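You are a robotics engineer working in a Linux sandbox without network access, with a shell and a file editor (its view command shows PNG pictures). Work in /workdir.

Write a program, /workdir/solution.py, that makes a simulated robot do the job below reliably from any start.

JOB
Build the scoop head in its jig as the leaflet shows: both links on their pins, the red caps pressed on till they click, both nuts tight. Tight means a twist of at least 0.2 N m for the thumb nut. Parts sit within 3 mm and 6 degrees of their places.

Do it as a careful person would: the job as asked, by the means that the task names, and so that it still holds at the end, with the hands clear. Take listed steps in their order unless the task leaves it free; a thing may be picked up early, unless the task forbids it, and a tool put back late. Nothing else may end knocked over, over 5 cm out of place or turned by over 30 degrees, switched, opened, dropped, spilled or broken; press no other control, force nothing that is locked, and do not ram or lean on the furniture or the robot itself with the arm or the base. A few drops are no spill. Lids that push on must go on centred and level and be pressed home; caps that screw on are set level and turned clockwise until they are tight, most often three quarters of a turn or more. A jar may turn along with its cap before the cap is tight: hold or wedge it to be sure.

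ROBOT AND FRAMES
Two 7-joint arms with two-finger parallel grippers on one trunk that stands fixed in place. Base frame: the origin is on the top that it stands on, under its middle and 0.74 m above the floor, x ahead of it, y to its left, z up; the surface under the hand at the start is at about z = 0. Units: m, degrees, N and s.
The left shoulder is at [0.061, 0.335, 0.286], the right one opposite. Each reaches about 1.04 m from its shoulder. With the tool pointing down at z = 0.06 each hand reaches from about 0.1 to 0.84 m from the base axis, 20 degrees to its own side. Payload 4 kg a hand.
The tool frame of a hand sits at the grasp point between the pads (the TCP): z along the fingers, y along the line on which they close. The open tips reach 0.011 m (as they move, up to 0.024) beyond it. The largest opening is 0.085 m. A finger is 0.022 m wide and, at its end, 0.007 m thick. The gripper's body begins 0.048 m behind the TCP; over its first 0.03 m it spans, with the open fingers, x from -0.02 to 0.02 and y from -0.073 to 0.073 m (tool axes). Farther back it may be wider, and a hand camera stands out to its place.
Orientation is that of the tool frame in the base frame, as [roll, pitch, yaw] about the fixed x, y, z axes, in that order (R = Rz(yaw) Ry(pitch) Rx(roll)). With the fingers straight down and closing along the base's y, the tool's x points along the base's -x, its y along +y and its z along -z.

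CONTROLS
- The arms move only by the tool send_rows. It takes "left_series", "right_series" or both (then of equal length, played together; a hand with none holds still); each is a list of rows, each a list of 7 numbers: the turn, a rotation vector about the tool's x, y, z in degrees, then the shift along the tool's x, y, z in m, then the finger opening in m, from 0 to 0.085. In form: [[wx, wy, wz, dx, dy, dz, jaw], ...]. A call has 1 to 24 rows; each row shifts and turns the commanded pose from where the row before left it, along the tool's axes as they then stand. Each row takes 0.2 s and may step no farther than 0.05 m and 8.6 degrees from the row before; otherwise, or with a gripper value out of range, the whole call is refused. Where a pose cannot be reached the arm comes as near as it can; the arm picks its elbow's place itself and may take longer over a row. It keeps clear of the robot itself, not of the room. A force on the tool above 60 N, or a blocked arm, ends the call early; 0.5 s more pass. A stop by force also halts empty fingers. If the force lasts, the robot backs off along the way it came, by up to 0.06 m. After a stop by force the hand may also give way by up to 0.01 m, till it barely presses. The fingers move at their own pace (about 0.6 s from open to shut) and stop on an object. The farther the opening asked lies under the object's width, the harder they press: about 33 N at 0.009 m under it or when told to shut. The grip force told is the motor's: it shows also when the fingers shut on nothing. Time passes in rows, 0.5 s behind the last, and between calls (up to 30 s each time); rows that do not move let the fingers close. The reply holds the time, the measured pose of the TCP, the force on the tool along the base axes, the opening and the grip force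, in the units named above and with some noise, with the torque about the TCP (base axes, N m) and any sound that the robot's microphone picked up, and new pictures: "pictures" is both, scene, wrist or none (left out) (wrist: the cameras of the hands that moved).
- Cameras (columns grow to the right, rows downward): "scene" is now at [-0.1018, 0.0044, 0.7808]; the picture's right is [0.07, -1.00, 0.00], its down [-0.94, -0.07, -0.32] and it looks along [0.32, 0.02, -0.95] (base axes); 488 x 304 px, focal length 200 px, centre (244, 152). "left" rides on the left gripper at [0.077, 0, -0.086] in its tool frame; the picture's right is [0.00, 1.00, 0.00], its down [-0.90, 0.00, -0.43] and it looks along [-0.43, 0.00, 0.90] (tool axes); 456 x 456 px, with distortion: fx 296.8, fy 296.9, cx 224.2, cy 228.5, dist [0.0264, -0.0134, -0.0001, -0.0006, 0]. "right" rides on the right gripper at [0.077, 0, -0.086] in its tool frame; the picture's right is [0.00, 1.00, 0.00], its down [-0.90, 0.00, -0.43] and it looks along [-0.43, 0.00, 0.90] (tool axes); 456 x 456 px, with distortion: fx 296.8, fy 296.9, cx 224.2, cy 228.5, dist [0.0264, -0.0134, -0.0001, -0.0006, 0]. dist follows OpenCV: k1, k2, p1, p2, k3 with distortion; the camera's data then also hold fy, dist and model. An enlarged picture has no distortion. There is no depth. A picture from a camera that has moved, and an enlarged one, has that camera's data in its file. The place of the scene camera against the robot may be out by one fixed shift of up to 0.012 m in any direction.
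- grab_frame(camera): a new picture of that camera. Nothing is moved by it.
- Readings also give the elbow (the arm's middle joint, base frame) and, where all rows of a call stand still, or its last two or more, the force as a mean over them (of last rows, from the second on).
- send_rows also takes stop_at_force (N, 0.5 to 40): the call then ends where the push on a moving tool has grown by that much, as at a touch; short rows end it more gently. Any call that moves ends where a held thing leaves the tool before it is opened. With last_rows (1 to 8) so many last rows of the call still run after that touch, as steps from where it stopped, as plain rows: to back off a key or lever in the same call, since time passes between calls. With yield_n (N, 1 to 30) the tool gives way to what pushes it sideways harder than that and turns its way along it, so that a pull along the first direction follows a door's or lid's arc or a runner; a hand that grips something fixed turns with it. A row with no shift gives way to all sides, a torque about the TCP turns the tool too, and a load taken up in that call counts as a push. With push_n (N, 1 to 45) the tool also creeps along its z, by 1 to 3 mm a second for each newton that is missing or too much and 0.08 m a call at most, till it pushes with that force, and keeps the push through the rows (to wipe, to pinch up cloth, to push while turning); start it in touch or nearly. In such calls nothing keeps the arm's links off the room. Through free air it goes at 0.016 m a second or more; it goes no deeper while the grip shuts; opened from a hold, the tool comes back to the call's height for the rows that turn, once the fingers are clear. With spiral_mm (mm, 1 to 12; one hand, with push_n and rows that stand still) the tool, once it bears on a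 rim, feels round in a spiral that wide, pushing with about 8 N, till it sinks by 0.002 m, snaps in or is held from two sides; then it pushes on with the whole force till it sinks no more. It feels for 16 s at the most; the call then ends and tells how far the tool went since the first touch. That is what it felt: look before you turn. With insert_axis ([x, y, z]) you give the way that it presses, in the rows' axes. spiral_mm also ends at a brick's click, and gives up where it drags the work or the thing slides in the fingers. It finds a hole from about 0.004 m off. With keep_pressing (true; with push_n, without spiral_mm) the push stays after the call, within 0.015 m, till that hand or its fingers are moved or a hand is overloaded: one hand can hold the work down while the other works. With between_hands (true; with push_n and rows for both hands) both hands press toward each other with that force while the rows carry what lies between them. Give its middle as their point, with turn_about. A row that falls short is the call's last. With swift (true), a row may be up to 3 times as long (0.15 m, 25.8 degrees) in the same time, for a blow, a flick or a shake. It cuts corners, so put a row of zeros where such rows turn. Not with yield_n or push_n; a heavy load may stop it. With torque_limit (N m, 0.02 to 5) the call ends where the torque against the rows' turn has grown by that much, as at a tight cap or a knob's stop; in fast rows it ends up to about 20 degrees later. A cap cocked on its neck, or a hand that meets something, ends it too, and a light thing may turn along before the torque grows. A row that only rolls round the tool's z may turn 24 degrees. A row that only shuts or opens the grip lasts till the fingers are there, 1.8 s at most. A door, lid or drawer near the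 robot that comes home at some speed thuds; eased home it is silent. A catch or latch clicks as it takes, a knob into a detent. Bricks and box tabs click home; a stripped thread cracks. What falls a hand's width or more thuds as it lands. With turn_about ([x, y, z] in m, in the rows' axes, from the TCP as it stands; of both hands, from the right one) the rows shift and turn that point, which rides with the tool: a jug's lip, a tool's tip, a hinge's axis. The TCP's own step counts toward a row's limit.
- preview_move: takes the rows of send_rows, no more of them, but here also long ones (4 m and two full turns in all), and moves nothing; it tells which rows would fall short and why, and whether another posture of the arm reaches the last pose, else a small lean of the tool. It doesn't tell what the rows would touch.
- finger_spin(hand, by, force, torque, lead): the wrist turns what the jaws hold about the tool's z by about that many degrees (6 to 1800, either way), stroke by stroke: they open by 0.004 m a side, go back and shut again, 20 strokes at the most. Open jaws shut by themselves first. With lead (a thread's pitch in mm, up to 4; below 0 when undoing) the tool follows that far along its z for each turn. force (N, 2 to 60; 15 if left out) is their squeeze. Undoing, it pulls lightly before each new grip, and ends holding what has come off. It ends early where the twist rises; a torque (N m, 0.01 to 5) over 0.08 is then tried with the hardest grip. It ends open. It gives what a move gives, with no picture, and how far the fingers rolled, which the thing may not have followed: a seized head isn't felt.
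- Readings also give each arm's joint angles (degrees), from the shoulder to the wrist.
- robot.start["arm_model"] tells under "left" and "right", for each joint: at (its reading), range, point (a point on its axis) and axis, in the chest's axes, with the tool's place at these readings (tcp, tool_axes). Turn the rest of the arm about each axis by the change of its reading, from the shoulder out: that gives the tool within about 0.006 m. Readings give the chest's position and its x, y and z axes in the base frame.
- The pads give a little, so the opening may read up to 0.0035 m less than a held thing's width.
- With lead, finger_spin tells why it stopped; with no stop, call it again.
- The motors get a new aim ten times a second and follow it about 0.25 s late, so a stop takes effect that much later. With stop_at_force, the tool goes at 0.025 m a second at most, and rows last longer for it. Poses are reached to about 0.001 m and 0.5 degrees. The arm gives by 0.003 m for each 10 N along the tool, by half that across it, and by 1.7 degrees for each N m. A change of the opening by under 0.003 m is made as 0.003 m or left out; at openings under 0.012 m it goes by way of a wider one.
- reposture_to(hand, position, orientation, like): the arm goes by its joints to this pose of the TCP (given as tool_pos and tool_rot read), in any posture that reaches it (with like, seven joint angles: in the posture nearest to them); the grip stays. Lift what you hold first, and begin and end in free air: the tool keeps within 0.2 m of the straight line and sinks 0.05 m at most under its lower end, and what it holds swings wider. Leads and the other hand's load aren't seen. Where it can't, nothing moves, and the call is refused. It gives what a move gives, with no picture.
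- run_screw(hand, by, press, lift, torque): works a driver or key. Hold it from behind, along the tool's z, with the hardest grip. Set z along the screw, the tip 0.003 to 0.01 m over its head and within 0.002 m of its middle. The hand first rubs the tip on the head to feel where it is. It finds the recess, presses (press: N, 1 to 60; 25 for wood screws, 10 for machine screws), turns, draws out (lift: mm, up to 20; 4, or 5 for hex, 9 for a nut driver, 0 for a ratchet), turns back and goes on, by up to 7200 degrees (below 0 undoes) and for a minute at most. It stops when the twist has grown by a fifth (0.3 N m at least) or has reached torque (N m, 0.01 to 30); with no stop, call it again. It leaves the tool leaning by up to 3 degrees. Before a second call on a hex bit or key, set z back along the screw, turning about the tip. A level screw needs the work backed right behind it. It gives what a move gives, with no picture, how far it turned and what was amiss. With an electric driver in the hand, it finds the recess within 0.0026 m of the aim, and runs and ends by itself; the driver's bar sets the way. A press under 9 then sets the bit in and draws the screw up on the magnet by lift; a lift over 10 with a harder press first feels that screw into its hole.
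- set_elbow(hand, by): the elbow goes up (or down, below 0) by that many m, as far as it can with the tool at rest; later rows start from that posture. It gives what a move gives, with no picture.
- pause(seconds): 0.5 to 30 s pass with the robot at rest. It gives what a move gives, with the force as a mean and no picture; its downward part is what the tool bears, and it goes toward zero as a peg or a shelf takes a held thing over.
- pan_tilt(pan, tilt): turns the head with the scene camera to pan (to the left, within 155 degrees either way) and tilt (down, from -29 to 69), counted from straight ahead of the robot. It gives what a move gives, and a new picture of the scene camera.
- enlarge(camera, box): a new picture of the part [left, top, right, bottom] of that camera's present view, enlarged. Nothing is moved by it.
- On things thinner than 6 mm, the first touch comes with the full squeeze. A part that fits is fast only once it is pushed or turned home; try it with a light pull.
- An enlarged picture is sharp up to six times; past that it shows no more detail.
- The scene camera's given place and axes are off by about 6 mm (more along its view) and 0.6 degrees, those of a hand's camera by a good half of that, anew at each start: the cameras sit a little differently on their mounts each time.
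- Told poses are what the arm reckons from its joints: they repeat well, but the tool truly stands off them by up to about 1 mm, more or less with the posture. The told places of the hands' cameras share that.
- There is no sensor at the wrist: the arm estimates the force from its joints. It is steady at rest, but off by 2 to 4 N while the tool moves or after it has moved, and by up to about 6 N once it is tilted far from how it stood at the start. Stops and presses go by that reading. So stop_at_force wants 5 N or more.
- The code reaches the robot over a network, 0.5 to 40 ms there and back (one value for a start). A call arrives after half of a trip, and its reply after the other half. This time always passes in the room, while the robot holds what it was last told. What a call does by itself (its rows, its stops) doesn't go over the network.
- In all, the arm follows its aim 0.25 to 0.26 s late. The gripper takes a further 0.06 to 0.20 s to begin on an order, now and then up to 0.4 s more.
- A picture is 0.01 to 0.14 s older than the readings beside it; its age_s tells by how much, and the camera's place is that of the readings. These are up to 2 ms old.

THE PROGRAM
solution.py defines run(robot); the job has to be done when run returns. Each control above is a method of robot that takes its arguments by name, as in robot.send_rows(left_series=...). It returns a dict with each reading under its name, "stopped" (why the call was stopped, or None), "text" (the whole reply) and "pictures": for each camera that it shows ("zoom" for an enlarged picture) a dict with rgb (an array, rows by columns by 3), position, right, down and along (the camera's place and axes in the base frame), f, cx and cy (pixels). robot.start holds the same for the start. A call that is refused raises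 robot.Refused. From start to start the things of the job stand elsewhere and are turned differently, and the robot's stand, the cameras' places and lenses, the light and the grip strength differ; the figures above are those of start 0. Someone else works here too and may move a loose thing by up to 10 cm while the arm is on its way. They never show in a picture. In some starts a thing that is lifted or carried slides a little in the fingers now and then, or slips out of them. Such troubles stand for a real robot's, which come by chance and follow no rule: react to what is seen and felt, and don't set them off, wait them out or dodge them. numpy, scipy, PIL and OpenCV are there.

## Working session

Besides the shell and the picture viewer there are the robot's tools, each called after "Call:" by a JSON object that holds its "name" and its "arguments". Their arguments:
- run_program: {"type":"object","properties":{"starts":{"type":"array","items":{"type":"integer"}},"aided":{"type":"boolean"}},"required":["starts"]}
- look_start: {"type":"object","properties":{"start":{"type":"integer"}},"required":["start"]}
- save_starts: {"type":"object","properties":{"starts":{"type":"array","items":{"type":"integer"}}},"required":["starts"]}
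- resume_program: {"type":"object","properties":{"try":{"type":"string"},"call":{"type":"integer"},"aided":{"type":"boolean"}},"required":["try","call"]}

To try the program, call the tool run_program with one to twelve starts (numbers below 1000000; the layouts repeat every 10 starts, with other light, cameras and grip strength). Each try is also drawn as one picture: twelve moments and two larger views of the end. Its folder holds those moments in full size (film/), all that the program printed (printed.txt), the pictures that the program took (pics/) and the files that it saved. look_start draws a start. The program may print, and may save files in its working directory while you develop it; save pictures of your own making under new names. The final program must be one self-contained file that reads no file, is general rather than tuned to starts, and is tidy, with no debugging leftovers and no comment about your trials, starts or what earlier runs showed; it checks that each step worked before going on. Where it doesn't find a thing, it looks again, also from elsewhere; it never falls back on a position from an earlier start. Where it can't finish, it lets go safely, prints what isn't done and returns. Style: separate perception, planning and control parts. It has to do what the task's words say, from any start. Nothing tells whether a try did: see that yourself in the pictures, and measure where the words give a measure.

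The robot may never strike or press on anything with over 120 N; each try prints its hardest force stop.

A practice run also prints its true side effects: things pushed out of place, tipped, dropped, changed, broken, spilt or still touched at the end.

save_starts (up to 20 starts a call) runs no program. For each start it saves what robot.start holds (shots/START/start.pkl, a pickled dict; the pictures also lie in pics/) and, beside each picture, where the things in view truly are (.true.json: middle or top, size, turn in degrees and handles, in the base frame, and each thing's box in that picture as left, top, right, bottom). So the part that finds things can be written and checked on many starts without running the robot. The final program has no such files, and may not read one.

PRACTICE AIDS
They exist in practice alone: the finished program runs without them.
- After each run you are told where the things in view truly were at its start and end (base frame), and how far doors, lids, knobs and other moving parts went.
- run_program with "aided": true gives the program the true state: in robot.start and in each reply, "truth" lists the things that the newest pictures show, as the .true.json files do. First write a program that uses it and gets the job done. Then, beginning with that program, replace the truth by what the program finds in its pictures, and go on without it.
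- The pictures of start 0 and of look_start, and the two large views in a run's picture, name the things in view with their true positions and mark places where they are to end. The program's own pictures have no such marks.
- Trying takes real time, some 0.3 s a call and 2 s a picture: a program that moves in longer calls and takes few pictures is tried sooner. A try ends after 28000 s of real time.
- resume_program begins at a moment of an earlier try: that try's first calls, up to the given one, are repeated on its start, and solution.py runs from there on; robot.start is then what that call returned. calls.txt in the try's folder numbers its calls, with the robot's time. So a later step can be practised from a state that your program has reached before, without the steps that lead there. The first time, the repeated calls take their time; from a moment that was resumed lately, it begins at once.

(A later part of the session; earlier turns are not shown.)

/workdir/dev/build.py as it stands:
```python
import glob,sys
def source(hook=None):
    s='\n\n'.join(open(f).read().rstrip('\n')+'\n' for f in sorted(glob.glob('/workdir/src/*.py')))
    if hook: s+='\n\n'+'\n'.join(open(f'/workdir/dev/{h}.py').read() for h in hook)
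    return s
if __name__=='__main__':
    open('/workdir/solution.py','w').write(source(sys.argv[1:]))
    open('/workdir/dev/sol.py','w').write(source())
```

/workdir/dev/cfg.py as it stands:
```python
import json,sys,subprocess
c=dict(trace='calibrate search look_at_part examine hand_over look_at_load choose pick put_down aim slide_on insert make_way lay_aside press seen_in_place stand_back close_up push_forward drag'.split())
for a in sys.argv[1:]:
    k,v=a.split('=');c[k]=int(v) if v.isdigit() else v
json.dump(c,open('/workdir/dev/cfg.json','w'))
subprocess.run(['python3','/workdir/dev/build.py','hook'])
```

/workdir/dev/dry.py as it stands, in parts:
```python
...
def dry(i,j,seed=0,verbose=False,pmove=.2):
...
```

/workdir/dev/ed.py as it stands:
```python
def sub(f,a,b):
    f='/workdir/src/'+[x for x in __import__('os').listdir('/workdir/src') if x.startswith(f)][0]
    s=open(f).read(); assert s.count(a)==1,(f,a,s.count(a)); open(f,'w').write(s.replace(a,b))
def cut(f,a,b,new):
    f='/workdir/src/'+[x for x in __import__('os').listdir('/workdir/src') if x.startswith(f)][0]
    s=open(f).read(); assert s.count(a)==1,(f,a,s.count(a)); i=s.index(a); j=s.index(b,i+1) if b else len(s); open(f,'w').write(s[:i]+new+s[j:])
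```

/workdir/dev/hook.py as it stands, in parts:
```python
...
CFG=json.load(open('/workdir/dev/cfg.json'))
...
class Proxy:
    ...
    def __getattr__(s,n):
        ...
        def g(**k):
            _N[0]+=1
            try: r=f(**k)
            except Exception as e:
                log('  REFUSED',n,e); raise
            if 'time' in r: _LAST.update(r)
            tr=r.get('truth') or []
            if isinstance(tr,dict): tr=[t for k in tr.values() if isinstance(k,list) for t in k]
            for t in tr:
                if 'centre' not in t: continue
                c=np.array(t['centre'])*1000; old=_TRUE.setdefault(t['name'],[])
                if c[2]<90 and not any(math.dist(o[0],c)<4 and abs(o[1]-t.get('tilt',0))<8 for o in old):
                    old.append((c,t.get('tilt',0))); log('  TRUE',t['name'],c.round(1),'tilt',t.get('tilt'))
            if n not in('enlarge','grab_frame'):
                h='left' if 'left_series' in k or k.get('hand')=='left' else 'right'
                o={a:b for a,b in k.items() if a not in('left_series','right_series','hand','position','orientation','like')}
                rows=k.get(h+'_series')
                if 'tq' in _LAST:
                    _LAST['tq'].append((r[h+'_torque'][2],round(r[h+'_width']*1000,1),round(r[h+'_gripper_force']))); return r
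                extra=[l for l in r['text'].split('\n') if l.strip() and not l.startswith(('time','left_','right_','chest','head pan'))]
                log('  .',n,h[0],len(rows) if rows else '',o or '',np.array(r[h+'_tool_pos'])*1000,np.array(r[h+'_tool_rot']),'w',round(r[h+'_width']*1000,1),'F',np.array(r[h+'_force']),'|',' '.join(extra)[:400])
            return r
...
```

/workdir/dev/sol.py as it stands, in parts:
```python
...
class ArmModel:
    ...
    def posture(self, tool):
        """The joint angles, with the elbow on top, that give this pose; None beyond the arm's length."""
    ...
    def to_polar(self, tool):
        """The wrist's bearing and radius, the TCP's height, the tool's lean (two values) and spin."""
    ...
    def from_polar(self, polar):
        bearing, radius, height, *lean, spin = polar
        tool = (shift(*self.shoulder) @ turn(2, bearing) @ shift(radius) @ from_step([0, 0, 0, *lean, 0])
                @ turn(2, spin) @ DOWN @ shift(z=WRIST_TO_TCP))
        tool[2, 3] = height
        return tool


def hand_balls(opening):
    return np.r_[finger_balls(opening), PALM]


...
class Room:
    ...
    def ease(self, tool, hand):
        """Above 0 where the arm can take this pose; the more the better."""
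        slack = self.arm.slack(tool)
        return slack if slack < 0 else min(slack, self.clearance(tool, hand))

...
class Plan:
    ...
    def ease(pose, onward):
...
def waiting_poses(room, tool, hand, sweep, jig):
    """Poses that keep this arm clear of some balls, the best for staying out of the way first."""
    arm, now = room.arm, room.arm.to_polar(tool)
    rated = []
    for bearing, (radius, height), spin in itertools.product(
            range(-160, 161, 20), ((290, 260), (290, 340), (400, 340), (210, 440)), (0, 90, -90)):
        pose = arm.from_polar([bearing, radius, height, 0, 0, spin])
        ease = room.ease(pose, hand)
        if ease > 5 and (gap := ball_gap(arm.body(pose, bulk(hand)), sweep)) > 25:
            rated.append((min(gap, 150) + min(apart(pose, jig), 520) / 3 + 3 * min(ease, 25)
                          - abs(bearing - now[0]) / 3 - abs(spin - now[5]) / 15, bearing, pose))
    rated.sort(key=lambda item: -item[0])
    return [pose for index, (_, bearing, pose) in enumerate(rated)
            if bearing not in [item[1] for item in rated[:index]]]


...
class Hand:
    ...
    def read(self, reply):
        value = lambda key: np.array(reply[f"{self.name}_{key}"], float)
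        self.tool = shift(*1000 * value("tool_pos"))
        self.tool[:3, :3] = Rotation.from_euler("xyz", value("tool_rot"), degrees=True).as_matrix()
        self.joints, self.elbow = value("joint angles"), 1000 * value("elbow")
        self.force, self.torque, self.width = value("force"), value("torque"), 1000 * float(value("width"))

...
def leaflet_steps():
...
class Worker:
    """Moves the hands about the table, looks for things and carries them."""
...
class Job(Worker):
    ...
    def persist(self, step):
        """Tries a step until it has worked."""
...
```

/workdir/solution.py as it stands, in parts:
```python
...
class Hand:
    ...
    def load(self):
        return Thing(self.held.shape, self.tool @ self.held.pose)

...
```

```bash
cd /workdir/dev; rm dry_scenes.pkl; timeout 570 python3 dry.py same 0 2>&1 | cut -c1-400
```

```text
0 0 0 OK  sim 378 cpu 5 staged 0.0 narrow 0 ho 0   
1 1 0 OK  sim 442 cpu 12 staged 2.5 narrow 0 ho 0   
2 2 0 OK  sim 440 cpu 14 staged 2.0 narrow 0 ho 0   
4 4 0 OK  sim 422 cpu 14 staged 2.0 narrow 0 ho 0   
3 3 0 OK  sim 600 cpu 33 staged 3.5 narrow 0 ho 0 ['slider: no way was found for the right arm', 'slider: a hand is not free', 'left cap: no way was found for the right arm']  
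5 5 0 OK  sim 528 cpu 23 staged 5.0 narrow 0 ho 0   
6 6 0 OK  sim 384 cpu 11 staged 1.0 narrow 0 ho 0   
8 8 0 OK  sim 418 cpu 13 staged 2.5 narrow 0 ho 0   
7 7 0 OK  sim 472 cpu 23 staged 3.0 narrow 0 ho 0   
9 9 0 OK  sim 450 cpu 11 staged 2.0 narrow 0 ho 0   
10 of 10
```

```bash
cd /workdir/dev; cat > _t.py <<'E'
from dry import *
_mw=sol.Worker.make_way
def mw(s,hand,sweep):
    room=s.room(hand)
    P=waiting_poses(room,hand.tool,hand.envelope,sweep,s.scene.jig.pose)
    r=_mw(s,hand,sweep); print('   make_way',hand.name,r,len(P),[hand.model.to_polar(p)[[0,1,2,5]].round().tolist() for p in P[:3]], 'from',hand.model.to_polar(hand.tool).round(), 'ease',round(room.ease(hand.tool,hand.envelope))); return r
sol.Worker.make_way=mw
w,job,ok=dry(3,3,0,verbose=True)
h=job.rig.hands[0]; job.margin=16; room=job.room(h,as_if_alone=True)
for rad,z in ((210,440),(290,260),(290,340),(400,340),(480,300),(560,340),(400,440),(560,440)):
    print(rad,z,[round(room.ease(h.model.from_polar([b,rad,z,0,0,0]),hand_balls(40))) for b in range(-180,21,20)], round(h.model.posture(h.model.from_polar([0,rad,z,0,0,0]))[1]))
E
python3 _t.py | cut -c1-220
```

```text
   0s choose right left jaw (511.1,-208.4,-1.1 yaw -16.8 lean 0.8) grasp (508.9,-207.8,51.9 yaw 163.2 lean 179.2) merit 33 direct True onward False
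   make_way left True 2 [[-100.0, 400.0, 340.0, 90.0], [-80.0, 400.0, 340.0, -90.0]] from [-100.  400.  340.    0.   -0.   90.] ease 20
   make_way left False 0 [] from [-100.  400.  340.    0.   -0.   90.] ease 20
   make_way left False 0 [] from [-100.  400.  340.    0.   -0.   90.] ease 20
   25s choose right left jaw (511.1,-208.4,-1.1 yaw -16.8 lean 0.8) grasp (508.9,-207.8,51.9 yaw 163.2 lean 179.2) merit 33 direct True onward False
   48s choose right right jaw (224.1,-184.6,-1.2 yaw -19.6 lean 0.7) grasp (221.8,-183.7,51.7 yaw 160.4 lean 179.3) merit 13 direct True onward False
   50s choose right right jaw (224.1,-184.6,-1.2 yaw -19.6 lean 0.7) grasp (221.8,-183.7,51.7 yaw 160.4 lean 179.3) merit 13 direct True onward False
   76s choose right bush (232.6,42.9,-0.5 yaw 0.0 lean 0.0) grasp (232.6,42.9,28.9 yaw 75.0 lean 180.0) merit 37 direct True onward False
   79s choose right bush (232.6,42.9,-0.5 yaw 0.0 lean 0.0) grasp (232.6,42.9,28.9 yaw 30.0 lean 180.0) merit 37 direct True onward False
   100s choose right bush (877.3,-180.4,-0.2 yaw -0.0 lean 0.1) grasp (869.9,-180.4,31.6 yaw -0.0 lean 155.0) merit 8 direct False onward False
   103s choose right bush (877.3,-180.4,-0.2 yaw -0.0 lean 0.1) grasp (869.9,-180.4,31.6 yaw -0.0 lean 155.0) merit 8 direct False onward False
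   125s choose right bush (594.6,-120.2,0.0 yaw -75.0 lean 0.0) grasp (594.6,-120.2,29.4 yaw -75.0 lean 180.0) merit 37 direct True onward False
   127s choose right bush (645.5,-114.4,0.0 yaw -83.0 lean 0.0) grasp (645.5,-114.4,29.4 yaw -68.0 lean 180.0) merit 37 direct True onward False
   149s choose right slider (3.5,185.3,-1.0 yaw 160.2 lean 0.3) grasp (50.6,168.4,24.8 yaw 160.2 lean 179.7) merit 35 direct True onward False
   154s choose right slider (3.5,185.3,-1.0 yaw 160.2 lean 0.3) grasp (50.6,168.4,24.8 yaw 160.2 lean 179.7) merit 35 direct True onward False
   make_way left False 0 [] from [-100.  400.  340.    0.   -0.   90.] ease 14
   make_way left False 0 [] from [-100.  400.  340.    0.   -0.   90.] ease 14
>> slider: no way was found for the right arm
   154s choose right slider (3.5,185.3,-1.0 yaw 160.2 lean 0.3) grasp (36.5,173.5,24.8 yaw 160.2 lean 179.7) merit 31 direct True onward False
   154s choose right slider (3.5,185.3,-1.0 yaw 160.2 lean 0.3) grasp (36.5,173.5,24.8 yaw 160.2 lean 179.7) merit 31 direct True onward False
   make_way left False 0 [] from [-100.  400.  340.    0.   -0.   90.] ease 14
   make_way left False 0 [] from [-100.  400.  340.    0.   -0.   90.] ease 14
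>> slider: no way was found for the right arm
   154s choose right slider (3.5,185.3,-1.0 yaw 160.2 lean 0.3) grasp (69.4,161.7,24.8 yaw 160.2 lean 179.7) merit 27 direct True onward False
   154s choose right slider (3.5,185.3,-1.0 yaw 160.2 lean 0.3) grasp (69.4,161.7,24.8 yaw 160.2 lean 179.7) merit 27 direct True onward False
   make_way left False 0 [] from [-100.  400.  340.    0.   -0.   90.] ease 14
   make_way left False 0 [] from [-100.  400.  340.    0.   -0.   90.] ease 14
>> slider: no way was found for the right arm
   make_way left False 0 [] from [-100.  400.  340.    0.   -0.   90.] ease 14
   make_way right True 12 [[140.0, 400.0, 340.0, 90.0], [160.0, 290.0, 260.0, 90.0], [-20.0, 400.0, 340.0, 90.0]] from [-20. 400. 340.  -0.  -0.  90.] ease 36
   159s choose right slider (3.5,185.3,-1.0 yaw 160.2 lean 0.3) grasp (50.6,168.4,24.8 yaw 160.2 lean 179.7) merit 23 direct True onward False
   make_way left False 0 [] from [-100.  400.  340.    0.   -0.   90.] ease 20
   make_way left False 0 [] from [-100.  400.  340.    0.   -0.   90.] ease 20
   177s choose right slider (3.5,185.3,-1.0 yaw 160.2 lean 0.3) grasp (50.6,168.4,24.8 yaw 160.2 lean 179.7) merit 23 direct True onward False
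   make_way left False 0 [] from [-100.  400.  340.    0.   -0.   90.] ease 13
   make_way left False 0 [] from [-100.  400.  340.    0.   -0.   90.] ease 13
>> slider: no way was found for the right arm
   177s choose right slider (3.5,185.3,-1.0 yaw 160.2 lean 0.3) grasp (50.6,168.4,24.8 yaw -19.8 lean 179.7) merit 35 direct True onward False
   make_way left False 0 [] from [-100.  400.  340.    0.   -0.   90.] ease 13
   make_way left False 0 [] from [-100.  400.  340.    0.   -0.   90.] ease 13
   make_way left False 0 [] from [-100.  400.  340.    0.   -0.   90.] ease 13
   make_way left False 0 [] from [-100.  400.  340.    0.   -0.   90.] ease 13
   make_way left False 0 [] from [-100.  400.  340.    0.   -0.   90.] ease 13
   make_way left False 0 [] from [-100.  400.  340.    0.   -0.   90.] ease 13
   183s choose right slider (3.5,185.3,-1.0 yaw 160.2 lean 0.3) grasp (50.6,168.4,24.8 yaw -19.8 lean 179.7) merit 35 direct True onward False
   make_way left False 0 [] from [-100.  400.  340.    0.   -0.   90.] ease 20
   make_way left False 0 [] from [-100.  400.  340.    0.   -0.   90.] ease 20
>> slider: no way was found for the right arm
   183s choose right slider (3.5,185.3,-1.0 yaw 160.2 lean 0.3) grasp (36.5,173.5,24.8 yaw -19.8 lean 179.7) merit 31 direct True onward False
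   make_way left False 0 [] from [-100.  400.  340.    0.   -0.   90.] ease 20
   make_way left False 0 [] from [-100.  400.  340.    0.   -0.   90.] ease 20
   make_way left False 0 [] from [-100.  400.  340.    0.   -0.   90.] ease 20
   make_way left False 0 [] from [-100.  400.  340.    0.   -0.   90.] ease 20
   make_way left False 0 [] from [-100.  400.  340.    0.   -0.   90.] ease 20
   make_way left False 0 [] from [-100.  400.  340.    0.   -0.   90.] ease 20
   183s choose right slider (3.5,185.3,-1.0 yaw 160.2 lean 0.3) grasp (36.5,173.5,24.8 yaw -19.8 lean 179.7) merit 31 direct True onward False
   make_way left False 0 [] from [-100.  400.  340.    0.   -0.   90.] ease 20
   make_way left False 0 [] from [-100.  400.  340.    0.   -0.   90.] ease 20
>> slider: no way was found for the right arm
   make_way left False 0 [] from [-100.  400.  340.    0.   -0.   90.] ease 20
   make_way right True 12 [[140.0, 400.0, 340.0, -90.0], [-20.0, 400.0, 340.0, -90.0], [160.0, 290.0, 260.0, -90.0]] from [-20. 400. 340.  -0.   0. -90.] ease 36
   188s choose right slider (3.5,185.3,-1.0 yaw 160.2 lean 0.3) grasp (69.4,161.7,24.8 yaw -19.8 lean 179.7) merit 27 direct True onward False
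   make_way left False 0 [] from [-100.  400.  340.    0.   -0.   90.] ease 20
   make_way left False 0 [] from [-100.  400.  340.    0.   -0.   90.] ease 20
   make_way left False 0 [] from [-100.  400.  340.    0.   -0.   90.] ease 20
   make_way left False 0 [] from [-100.  400.  340.    0.   -0.   90.] ease 20
   make_way left False 0 [] from [-100.  400.  340.    0.   -0.   90.] ease 20
   make_way left False 0 [] from [-100.  400.  340.    0.   -0.   90.] ease 20
   make_way left False 0 [] from [-100.  400.  340.    0.   -0.   90.] ease 20
   make_way left True 1 [[-60.0, 400.0, 340.0, 90.0]] from [-60. 400. 340.   0.  -0.  90.] ease 24
   218s choose right slider (3.5,185.3,-1.0 yaw 160.2 lean 0.3) grasp (69.4,161.7,24.8 yaw -19.8 lean 179.7) merit 27 direct True onward False
   make_way left False 0 [] from [-60. 400. 340.   0.  -0.  90.] ease 12
   make_way left False 0 [] from [-60. 400. 340.   0.  -0.  90.] ease 12
>> slider: no way was found for the right arm
   238s choose right slider (43.4,99.3,0.0 yaw 180.0 lean 0.0) grasp (113.4,99.3,25.9 yaw -0.0 lean 180.0) merit 27 direct True onward False
   238s choose right slider (43.4,99.3,0.0 yaw -180.0 lean 0.0) grasp (113.4,99.3,25.9 yaw 0.0 lean 180.0) merit 27 direct True onward False
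   make_way left False 0 [] from [-60. 400. 340.   0.  -0.  90.] ease 24
   make_way left False 0 [] from [-60. 400. 340.   0.  -0.  90.] ease 24
>> slider: no way was found for the right arm
   make_way left False 0 [] from [-60. 400. 340.   0.  -0.  90.] ease 24
   make_way left False 0 [] from [-60. 400. 340.   0.  -0.  90.] ease 24
   make_way left False 0 [] from [-60. 400. 340.   0.  -0.  90.] ease 24
   make_way left False 0 [] from [-60. 400. 340.   0.  -0.  90.] ease 24
   make_way left False 0 [] from [-60. 400. 340.   0.  -0.  90.] ease 24
   make_way left False 0 [] from [-60. 400. 340.   0.  -0.  90.] ease 24
   make_way left False 0 [] from [-60. 400. 340.   0.  -0.  90.] ease 24
   make_way left False 0 [] from [-60. 400. 340.   0.  -0.  90.] ease 24
   make_way left False 0 [] from [-60. 400. 340.   0.  -0.  90.] ease 24
>> slider: a hand is not free
   make_way left True 2 [[-140.0, 400.0, 340.0, 90.0], [-40.0, 400.0, 340.0, 90.0]] from [-40. 400. 340.   0.  -0.  90.] ease 32
   make_way left False 1 [[-140.0, 400.0, 340.0, 90.0]] from [-40. 400. 340.   0.  -0.  90.] ease 32
   make_way right True 15 [[140.0, 400.0, 340.0, -90.0], [160.0, 290.0, 260.0, -90.0], [-20.0, 400.0, 340.0, -90.0]] from [-20. 400. 340.  -0.   0. -90.] ease 36
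   266s choose left slider (90.3,-6.2,0.0 yaw -150.0 lean 0.0) grasp (133.6,18.8,25.9 yaw 30.0 lean 180.0) merit 28 direct True onward False
   283s choose left slider (90.3,-6.2,0.0 yaw -150.0 lean 0.0) grasp (133.6,18.8,25.9 yaw 30.0 lean 180.0) merit 28 direct True onward False
   315s choose right link (769.7,-165.6,15.0 yaw 2.6 lean 0.0) grasp (758.7,-166.1,41.0 yaw 2.6 lean 180.0) merit 19 direct True onward False
   make_way left True 2 [[-100.0, 400.0, 340.0, 90.0], [-80.0, 400.0, 340.0, -90.0]] from [-100.  400.  340.    0.   -0.   90.] ease 25
   make_way left False 0 [] from [-100.  400.  340.    0.   -0.   90.] ease 25
   make_way left False 0 [] from [-100.  400.  340.    0.   -0.   90.] ease 25
   337s choose right link (769.7,-165.6,15.0 yaw 2.6 lean 0.0) grasp (758.7,-166.1,41.0 yaw 2.6 lean 180.0) merit 19 direct True onward False
   359s choose left link (65.2,-228.6,14.4 yaw 1.2 lean 0.2) grasp (103.5,-226.0,42.6 yaw 31.3 lean 154.8) merit -4 direct False onward False
   361s choose left link (65.2,-228.6,14.4 yaw 1.2 lean 0.2) grasp (103.5,-226.0,42.6 yaw 31.3 lean 154.8) merit -4 direct False onward False
   make_way right True 12 [[140.0, 400.0, 340.0, 0.0], [-20.0, 400.0, 340.0, 0.0], [160.0, 400.0, 340.0, 0.0]] from [-20. 400. 340.  -0.  -0.   0.] ease 36
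   383s choose left link (234.7,-200.6,0.0 yaw 0.0 lean 0.0) grasp (223.7,-200.6,26.0 yaw 0.0 lean 180.0) merit 35 direct True onward False
   385s choose left link (234.7,-200.6,0.0 yaw 0.0 lean 0.0) grasp (223.7,-200.6,26.0 yaw 0.0 lean 180.0) merit 35 direct True onward False
   404s choose right cap (-108.3,-111.6,-0.5 yaw 0.0 lean 0.2) grasp (-108.3,-111.5,26.9 yaw 120.0 lean 179.8) merit 26 direct True onward False
   make_way left False 0 [] from [-54. 536. 145.   0.   1.  33.] ease 52
   412s choose right cap (-131.3,-160.6,-0.5 yaw -2.0 lean 0.2) grasp (-133.7,-155.9,28.9 yaw 118.0 lean 164.8) merit 14 direct False onward False
   make_way left False 0 [] from [-54. 536. 145.   0.   1.  33.] ease 52
   make_way left True 1 [[-100.0, 400.0, 340.0, 90.0]] from [-100.  400.  340.    0.   -0.   90.] ease 19
>> left cap: no way was found for the right arm
   make_way left True 2 [[-60.0, 400.0, 340.0, 90.0], [-80.0, 400.0, 340.0, 90.0]] from [-60. 400. 340.   0.  -0.  90.] ease 24
   436s choose left cap (-45.3,-180.9,0.0 yaw 120.0 lean 0.0) grasp (-45.3,-180.9,27.4 yaw -15.0 lean 180.0) merit 35 direct True onward False
   make_way right True 8 [[140.0, 400.0, 340.0, 0.0], [160.0, 290.0, 340.0, 0.0], [-20.0, 400.0, 340.0, 0.0]] from [140. 400. 340.   0.   0.   0.] ease 30
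   441s choose left cap (-58.7,-223.1,0.0 yaw -16.4 lean 0.0) grasp (-58.7,-223.1,27.4 yaw -1.4 lean 180.0) merit 28 direct True onward False
   make_way right True 11 [[160.0, 290.0, 340.0, 0.0], [-20.0, 400.0, 340.0, 0.0], [-40.0, 290.0, 260.0, -0.0]] from [160. 290. 340.   0.   0.   0.] ease 10
   make_way right False 0 [] from [160. 290. 340.   0.   0.   0.] ease 10
   468s choose left cap (722.5,5.3,-0.4 yaw 0.0 lean 0.1) grasp (718.0,2.7,29.1 yaw 30.0 lean 165.1) merit 14 direct False onward False
   470s choose left cap (722.5,5.3,-0.4 yaw 0.0 lean 0.1) grasp (718.0,2.7,29.1 yaw 30.0 lean 165.1) merit 14 direct False onward False
   490s choose left cap (594.5,-60.2,0.0 yaw 30.0 lean 0.0) grasp (594.5,-60.2,27.4 yaw 30.0 lean 180.0) merit 39 direct True onward False
   491s choose left cap (594.5,-60.2,0.0 yaw 0.0 lean 0.0) grasp (594.5,-60.2,27.4 yaw 15.0 lean 180.0) merit 39 direct True onward False
   509s choose left cover (467.6,50.8,-0.5 yaw -173.3 lean 0.3) grasp (533.2,58.6,22.5 yaw 6.7 lean 179.7) merit 38 direct True onward False
   511s choose left cover (467.6,50.8,-0.5 yaw -173.3 lean 0.3) grasp (533.2,58.6,22.5 yaw 6.7 lean 179.7) merit 38 direct True onward False
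   536s choose left nut (139.7,-189.8,0.0 yaw -0.0 lean 0.0) grasp (139.7,-189.8,29.9 yaw 165.0 lean 180.0) merit 38 direct True onward False
   538s choose left nut (139.7,-189.8,0.0 yaw -0.0 lean 0.0) grasp (139.7,-189.8,29.9 yaw 165.0 lean 180.0) merit 38 direct True onward False
   568s choose left nut (638.9,38.2,-0.2 yaw 0.0 lean 0.1) grasp (638.9,38.1,29.6 yaw 45.0 lean 179.9) merit 38 direct True onward False
   570s choose left nut (638.9,38.2,-0.2 yaw 0.0 lean 0.1) grasp (638.9,38.1,29.6 yaw 45.0 lean 179.9) merit 38 direct True onward False
>> The scoop head is built.
3 3 0 OK  sim 600 cpu 39 staged 3.5 narrow 0 ho 0 ['slider: no way was found for the right arm', 'slider: a hand is not free', 'left cap: no way was found for the right arm']  
210 440 [-10, -87, -117, -140, -151, -151, -140, -117, -88, -54, -123] -14
290 260 [-10, -51, -49, -47, -46, -46, -47, -49, -51, -53, -151] 1
290 340 [-10, -60, -66, -70, -72, -72, -70, -66, -60, -53, -151] -3
400 340 [-10, -23, 4, -64, 11, 35, 24, 4, -23, -53, -188] 12
480 300 [-10, -45, 30, -71, 38, 38, 38, 38, 5, -53, -216] 24
560 340 [-10, -121, -23, -63, 23, 23, 23, 23, 23, -53, -243] 36
400 440 [-10, -23, -1, -97, 14, 17, 17, 5, -23, -53, -188] 12
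560 440 [-10, -3, -3, -3, -3, -3, -3, -3, -3, -3, -3] 43
```

```bash
cd /workdir/dev; cat > _e.py <<'E'
from ed import *
sub('50','''    for bearing, (radius, height), spin in itertools.product(
            range(-160, 161, 20), ((290, 260), (290, 340), (400, 340), (210, 440)), (0, 90, -90)):
''','''    stations = (290, 260), (290, 340), (400, 340), (210, 440), (480, 330), (560, 350)
    for bearing, (radius, height), spin in itertools.product(range(-160, 161, 20), stations, (0, 90, -90)):
''')
E
python3 _e.py; python3 build.py; sed -i 's/^h=job.rig.*$/sys.exit()/' _t.py; python3 _t.py | grep -v choose | cut -c1-220; timeout 500 python3 dry.py same 0 2>&1 | cut -c1-400
```

```text
   make_way left True 4 [[-140.0, 480.0, 330.0, -90.0], [-20.0, 560.0, 350.0, 90.0], [-100.0, 400.0, 340.0, 90.0]] from [-20. 560. 350.  -0.  -0.  90.] ease 21
   make_way right True 15 [[140.0, 290.0, 260.0, 0.0], [-20.0, 480.0, 330.0, 0.0], [100.0, 290.0, 340.0, -90.0]] from [-20. 480. 330.  -0.   0.  -0.] ease 33
   make_way left True 2 [[-140.0, 480.0, 330.0, -90.0], [-20.0, 560.0, 350.0, 0.0]] from [-20. 560. 350.  -0.  -0.  -0.] ease 21
   make_way left True 2 [[-140.0, 480.0, 330.0, -90.0], [-20.0, 560.0, 350.0, 90.0]] from [-20. 560. 350.   0.  -0.  90.] ease 21
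   make_way left True 3 [[-140.0, 480.0, 330.0, 90.0], [-100.0, 400.0, 340.0, 90.0], [-80.0, 400.0, 340.0, 90.0]] from [-100.  400.  340.    0.   -0.   90.] ease 25
   make_way right True 11 [[140.0, 290.0, 260.0, 90.0], [-20.0, 480.0, 330.0, 90.0], [120.0, 210.0, 440.0, 90.0]] from [-20. 480. 330.  -0.  -0.  90.] ease 33
>> The scoop head is built.
3 3 0 OK  sim 450 cpu 20 staged 3.0 narrow 0 ho 0   
0 0 0 OK  sim 383 cpu 6 staged 0.0 narrow 0 ho 0   
1 1 0 OK  sim 440 cpu 12 staged 2.5 narrow 0 ho 0   
2 2 0 OK  sim 439 cpu 14 staged 2.0 narrow 0 ho 0   
3 3 0 OK  sim 450 cpu 19 staged 3.0 narrow 0 ho 0   
4 4 0 OK  sim 425 cpu 13 staged 2.0 narrow 0 ho 0   
6 6 0 OK  sim 386 cpu 11 staged 1.0 narrow 0 ho 0   
5 5 0 OK  sim 529 cpu 23 staged 5.0 narrow 0 ho 0   
7 7 0 OK  sim 471 cpu 24 staged 3.0 narrow 0 ho 0   
8 8 0 OK  sim 428 cpu 15 staged 2.5 narrow 0 ho 0   
9 9 0 OK  sim 456 cpu 12 staged 2.0 narrow 0 ho 0   
10 of 10
```

```bash
cd /workdir; python3 - <<'E'
s=open('dev/hook.py').read()
s=s.replace("            _N[0]+=1\n","            _N[0]+=1\n            if _N[0]>CFG.get('cap',1e9): raise Halt\n")
open('dev/hook.py','w').write(s)
E
cat > dev/x2.py <<'E'
robot.start.setdefault('pictures',{})['scene']={'rgb':np.zeros((304,488,3))}
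part=job.scene.decoys.pop(); job.scene.loose.append(part)
job.persist(leaflet_steps()[9])
E
python3 dev/cfg.py resume=/workdir/runs/047_start103/st/0485_job_cover.pkl exec=/workdir/dev/x2.py cap=600
```

```text
(no output)
```

Call:
{"name": "resume_program", "arguments": {"try": "047_start103", "call": 485}}

```text
start 103: the program ran to its end; ended at 709 s after 76 calls; force stops 0; side effects: none; picture: runs/049_start103/film.png
truly, at the start (base frame, m): scoop jaw middle [0.269, -0.201, 0.029], turned 71.0 degrees; link middle [0.069, -0.224, 0.019], turned 4.0 degrees; scoop jaw middle [0.571, -0.206, 0.029], turned 73.0 degrees; bush middle [0.913, -0.175, 0.01], turned 119.0 degrees; link middle [0.8, -0.159, 0.019], turned 3.0 degrees; slider middle [0.053, 0.182, 0.009], turned -110.0 degrees; cover plate middle [0.554, 0.072, 0.004], turned -82.0 degrees; thumb nut middle [0.147, -0.186, 0.013], turned -91.0 degrees; pin cap middle [0.749, 0.018, 0.007], turned -41.0 degrees; thumb nut middle [0.662, 0.051, 0.009], turned 161.0 degrees; scoop leaflet middle [0.436, 0.238, 0.133], turned -1.0 degrees
truly, at the end (base frame, m): scoop jaw middle [0.467, -0.098, 0.051], turned 89.0 degrees; link middle [0.414, -0.049, 0.066], turned -160.0 degrees; scoop jaw middle [0.467, -0.05, 0.051], turned 90.0 degrees; link middle [0.413, -0.097, 0.066], turned -21.0 degrees; slider middle [0.33, -0.073, 0.061], turned 90.0 degrees; cover plate middle [0.36, -0.073, 0.075], turned 90.0 degrees; pin cap middle [0.446, -0.037, 0.078], turned -57.0 degrees; thumb nut middle [0.147, -0.186, 0.013], turned -91.0 degrees; pin cap middle [0.446, -0.11, 0.078], turned -60.0 degrees; scoop leaflet middle [0.436, 0.238, 0.133], turned -1.0 degrees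; parts board middle [0.066, -0.167, 0.009], turned 4.0 degrees; parts board middle [0.797, -0.102, 0.009], turned 3.0 degrees
cover: no way was found to take the cover
cover: no way was found to take the cover
calls 561 real 190 sim 709.0
```

```bash
cd /workdir; grep -E "STEP|drag|choose|!!|fit_fallen|pick|put_down|push_n" runs/049_start103/log.txt | cut -c1-200 | head -50
```

```text
[485 28s t=0] === STEP cover
[485 28s t=0] choose  (0.0,0.0,71.0 yaw 0.0 lean 0.0)
[485 30s t=0] drag 
[496 65s t=623]   . send_rows l 2 {'push_n': 9} [341.5 -25.6  55.3] [-179.9    0.2   59.8] w 0.0 F [ 0.4 -0.1  7.3] | left joints allow a turn about the tool's z of: [340.0, -120.0] hardest press of b
[497 68s t=624]   . send_rows l 5 {'push_n': 9} [351.9  -9.6  53.7] [180.    0.4  59.6] w 0.0 F [-0.1 -1.5  8.5] | left joints allow a turn about the tool's z of: [340.0, -120.0] hardest press of base
[503 77s t=629]     fit_fallen cover [503] (416.3,20.4,0.8 yaw -0.5 lean 0.8) d [ 64.31  28.26 -25.68   0.71  -0.39  -0.46] sup 1.0
[507 85s t=634]     fit_fallen cover [507, 503] (416.1,20.4,0.5 yaw -0.3 lean 0.6) d [65.88 -0.47 -3.85 -0.46 -0.36 -0.32] sup 0.98
[511 93s t=639]     fit_fallen cover [511, 507, 503] (416.5,20.4,1.0 yaw -0.4 lean 1.1) d [66.44 -0.46 -3.1  -1.03 -0.4  -0.4 ] sup 0.98
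[511 93s t=639]   drag -> True 63.2s
[511 93s t=639]   !! Trouble no way was found to take the cover
[511 93s t=639] === STEP cover
[511 93s t=639] choose  (0.0,0.0,71.0 yaw 0.0 lean 0.0)
[511 95s t=639] drag 
[515 114s t=653]   . send_rows l 2 {'push_n': 9} [350.3  21.5  31.7] [-180.     0.1    0.1] w 0.0 F [-1.1  3.2 10.2] | left joints allow a turn about the tool's z of: [280.0, -190.0] hardest press of 
[516 116s t=655]   . send_rows l 5 {'push_n': 9} [360.8  36.8  31.5] [179.8   0.    0. ] w 0.0 F [-2.1 -2.2  8.8] | left joints allow a turn about the tool's z of: [280.0, -190.0] hardest press of bas
[522 126s t=660]     fit_fallen cover [522] (426.1,34.7,-0.4 yaw -2.1 lean 0.7) d [65.65 -3.51 -4.9   0.62 -0.31 -2.07] sup 0.99
[526 133s t=664]     fit_fallen cover [526, 522] (426.0,35.7,1.2 yaw -1.6 lean 0.8) d [65.94 -1.37 -2.07  0.49 -0.69 -1.6 ] sup 0.91
[533 156s t=678]     fit_fallen cover [533, 526, 522] (426.2,34.6,-0.4 yaw -2.1 lean 0.3) d [66.35 -2.91 -4.8  -0.21  0.25 -2.07] sup 0.9
[533 156s t=678]   drag -> True 60.9s
[533 156s t=678]   !! Trouble no way was found to take the cover
[533 156s t=678] === STEP cover
[533 156s t=678] choose  (0.0,0.0,71.0 yaw 0.0 lean 0.0)
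[533 156s t=678]   choose -> left cover at (426.3,34.6,-0.1 yaw -2.1 lean 0.0) grasp (360.3,37.0,23.2 yaw 177.9 lean 180.0) open 57.8 merit 28 direct True onward False rest 0 goal (425.3,-73.3,71.5 ya
[537 161s t=683] choose  (0.0,0.0,71.0 yaw 0.0 lean 0.0) left
[537 161s t=683]   choose -> left cover at (426.6,34.2,-0.8 yaw -1.9 lean 0.0) grasp (360.7,36.4,22.5 yaw 178.1 lean 180.0) open 57.8 merit 25 direct True onward False rest 0 goal (425.3,-73.3,71.5 ya
[537 161s t=683] pick left  
```

```bash
cd /workdir; cat > dev/x2.py <<'E'
robot.start.setdefault('pictures',{})['scene']={'rgb':np.zeros((304,488,3))}
part=job.scene.decoys.pop(); job.scene.loose.append(part)
job.persist(leaflet_steps()[3])
E
python3 dev/cfg.py resume=/workdir/runs/047_start101/st/0426_job_back_bush.pkl exec=/workdir/dev/x2.py cap=580
```

```text
(no output)
```

Call:
{"name": "resume_program", "arguments": {"try": "047_start101", "call": 426}}

```text
start 101: the program ran to its end; ended at 737 s after 92 calls; force stops 0; side effects: none; picture: runs/050_start101/film.png
truly, at the start (base frame, m): scoop jaw middle [0.166, 0.031, 0.029], turned -156.0 degrees; link middle [0.278, 0.171, 0.019], turned -93.0 degrees; scoop jaw middle [0.372, -0.411, 0.029], turned -93.0 degrees; bush middle [0.337, -0.637, 0.018], turned -8.0 degrees; link middle [0.215, -0.586, 0.019], turned -91.0 degrees; slider middle [0.343, 0.007, 0.009], turned -2.0 degrees; cover plate middle [0.187, -0.446, 0.004], turned -65.0 degrees; thumb nut middle [0.291, 0.048, 0.009], turned 79.0 degrees; pin cap middle [0.139, -0.594, 0.007], turned 149.0 degrees; thumb nut middle [0.131, -0.522, 0.009], turned -133.0 degrees; insulating tape middle [0.622, 0.245, 0.01], turned -90.0 degrees; scoop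 leaflet middle [0.554, -0.211, 0.133], turned -93.0 degrees; parts board middle [0.272, -0.587, 0.009], turned -91.0 degrees; parts board middle [0.335, 0.168, 0.009], turned -93.0 degrees
truly, at the end (base frame, m): scoop jaw middle [0.204, -0.267, 0.051], turned 1.0 degrees; bush middle [0.227, -0.1, 0.062], turned 57.0 degrees; link middle [0.278, 0.171, 0.019], turned -93.0 degrees; scoop jaw middle [0.251, -0.267, 0.051], turned 0.0 degrees; bush middle [0.227, -0.15, 0.062], turned 130.0 degrees; link middle [0.215, -0.586, 0.019], turned -91.0 degrees; slider middle [0.343, 0.007, 0.009], turned -2.0 degrees; cover plate middle [0.187, -0.446, 0.004], turned -65.0 degrees; thumb nut middle [0.291, 0.048, 0.009], turned 79.0 degrees; thumb nut middle [0.131, -0.522, 0.009], turned -133.0 degrees; parts board middle [0.335, 0.168, 0.009], turned -93.0 degrees; scoop leaflet middle [0.554, -0.211, 0.133], turned -93.0 degrees; parts board middle [0.272, -0.587, 0.009], turned -91.0 degrees; safety goggles middle [0.592, -0.665, 0.037], turned -105.0 degrees
calls 518 real 705 sim 736.8
```

```bash
cd /workdir; grep -E "STEP|drag|choose|!!|fit_fallen|pick|put_down|push_n|hand_over" runs/050_start101/log.txt | cut -c1-230 | head -50
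```

```text
[426 530s t=0] === STEP back bush
[426 530s t=0] choose  (-125.0,0.0,52.0 yaw 0.0 lean 0.0)
[426 537s t=0]   choose -> left bush at (451.0,-131.8,5.9 yaw 88.5 lean 89.2) grasp (438.4,-140.8,26.0 yaw 0.4 lean 125.0) open 31.0 merit -77 direct False onward False rest 90 goal (330.1,-220.8,6.0 yaw -90.0 lean 90.0) 6.7s
[433 546s t=602] choose  (-125.0,0.0,52.0 yaw 0.0 lean 0.0) left
[433 553s t=602]   choose -> left bush at (451.8,-130.6,5.9 yaw 88.9 lean 88.5) grasp (439.2,-139.4,26.1 yaw 1.4 lean 125.0) open 31.0 merit -79 direct False onward False rest 90 goal (330.1,-220.8,6.0 yaw -90.0 lean 90.0) 6.7s
[433 553s t=602] pick left  
[446 575s t=629] put_down left (330.1,-220.8,6.0 yaw -90.0 lean 90.0)
[457 594s t=644] choose  (-125.0,0.0,52.0 yaw 0.0 lean 0.0)
[457 600s t=644]   choose -> right bush at (330.1,-220.8,6.0 yaw -90.0 lean 90.0) grasp (330.1,-194.7,24.5 yaw -90.0 lean 125.0) open 24.0 merit -9 direct False onward False rest 0 goal (330.7,-160.8,0.8 yaw 60.0 lean 0.0) 5.2s
[465 613s t=662] choose  (-125.0,0.0,52.0 yaw 0.0 lean 0.0) right
[465 619s t=662]   choose -> right bush at (329.3,-222.4,5.8 yaw 89.5 lean 92.7) grasp (329.8,-196.1,24.5 yaw -91.1 lean 125.0) open 24.0 merit -13 direct False onward False rest 0 goal (330.1,-220.8,1.1 yaw 60.0 lean 0.0) 5.5s
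[465 619s t=662] pick right  
[475 634s t=679] put_down right (330.1,-220.8,1.1 yaw 60.0 lean 0.0)
[487 661s t=698] choose  (-125.0,0.0,52.0 yaw 0.0 lean 0.0)
[487 661s t=698]   choose -> left bush at (330.1,-220.8,1.1 yaw 60.0 lean 0.0) grasp (330.1,-220.8,30.5 yaw -75.0 lean 180.0) open 24.0 merit 38 direct True onward False rest 0 goal (226.8,-99.6,52.6 yaw -89.9 lean 0.1) 0.2s
[494 673s t=710] choose  (-125.0,0.0,52.0 yaw 0.0 lean 0.0) left
[494 674s t=710]   choose -> left bush at (332.6,-219.5,1.0 yaw 60.0 lean 0.0) grasp (332.6,-219.5,30.4 yaw -75.0 lean 180.0) open 24.0 merit 38 direct True onward False rest 0 goal (226.8,-99.6,52.6 yaw -89.9 lean 0.1) 0.2s
[494 674s t=710] pick left  
```

```bash
cd /workdir; cat dev/build.py; python3 - <<'E'
s=open('dev/build.py').read()
print(s.count("hook.py"))
E
```

```text
import glob,sys
def source(hook=None):
    s='\n\n'.join(open(f).read().rstrip('\n')+'\n' for f in sorted(glob.glob('/workdir/src/*.py')))
    if hook: s+='\n\n'+'\n'.join(open(f'/workdir/dev/{h}.py').read() for h in hook)
    return s
if __name__=='__main__':
    open('/workdir/solution.py','w').write(source(sys.argv[1:]))
    open('/workdir/dev/sol.py','w').write(source())
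0
```

```bash
cd /workdir; python3 - <<'E'
s=open('dev/build.py').read()
s=s.replace("    return s\n","    return s.replace(\"json.load(open('/workdir/dev/cfg.json'))\",open('/workdir/dev/cfg.json').read())\n")
open('dev/build.py','w').write(s)
E
python3 dev/cfg.py cap=1500; grep -n "^CFG" solution.py | cut -c1-200; cp -r src dev/src_051; df -h /workdir | tail -1
```

```text
3040:CFG={"trace": ["calibrate", "search", "look_at_part", "examine", "hand_over", "look_at_load", "choose", "pick", "put_down", "aim", "slide_on", "insert", "make_way", "lay_aside", "press", "seen_in
/dev/vda        252G   28G   54G  34% /
```

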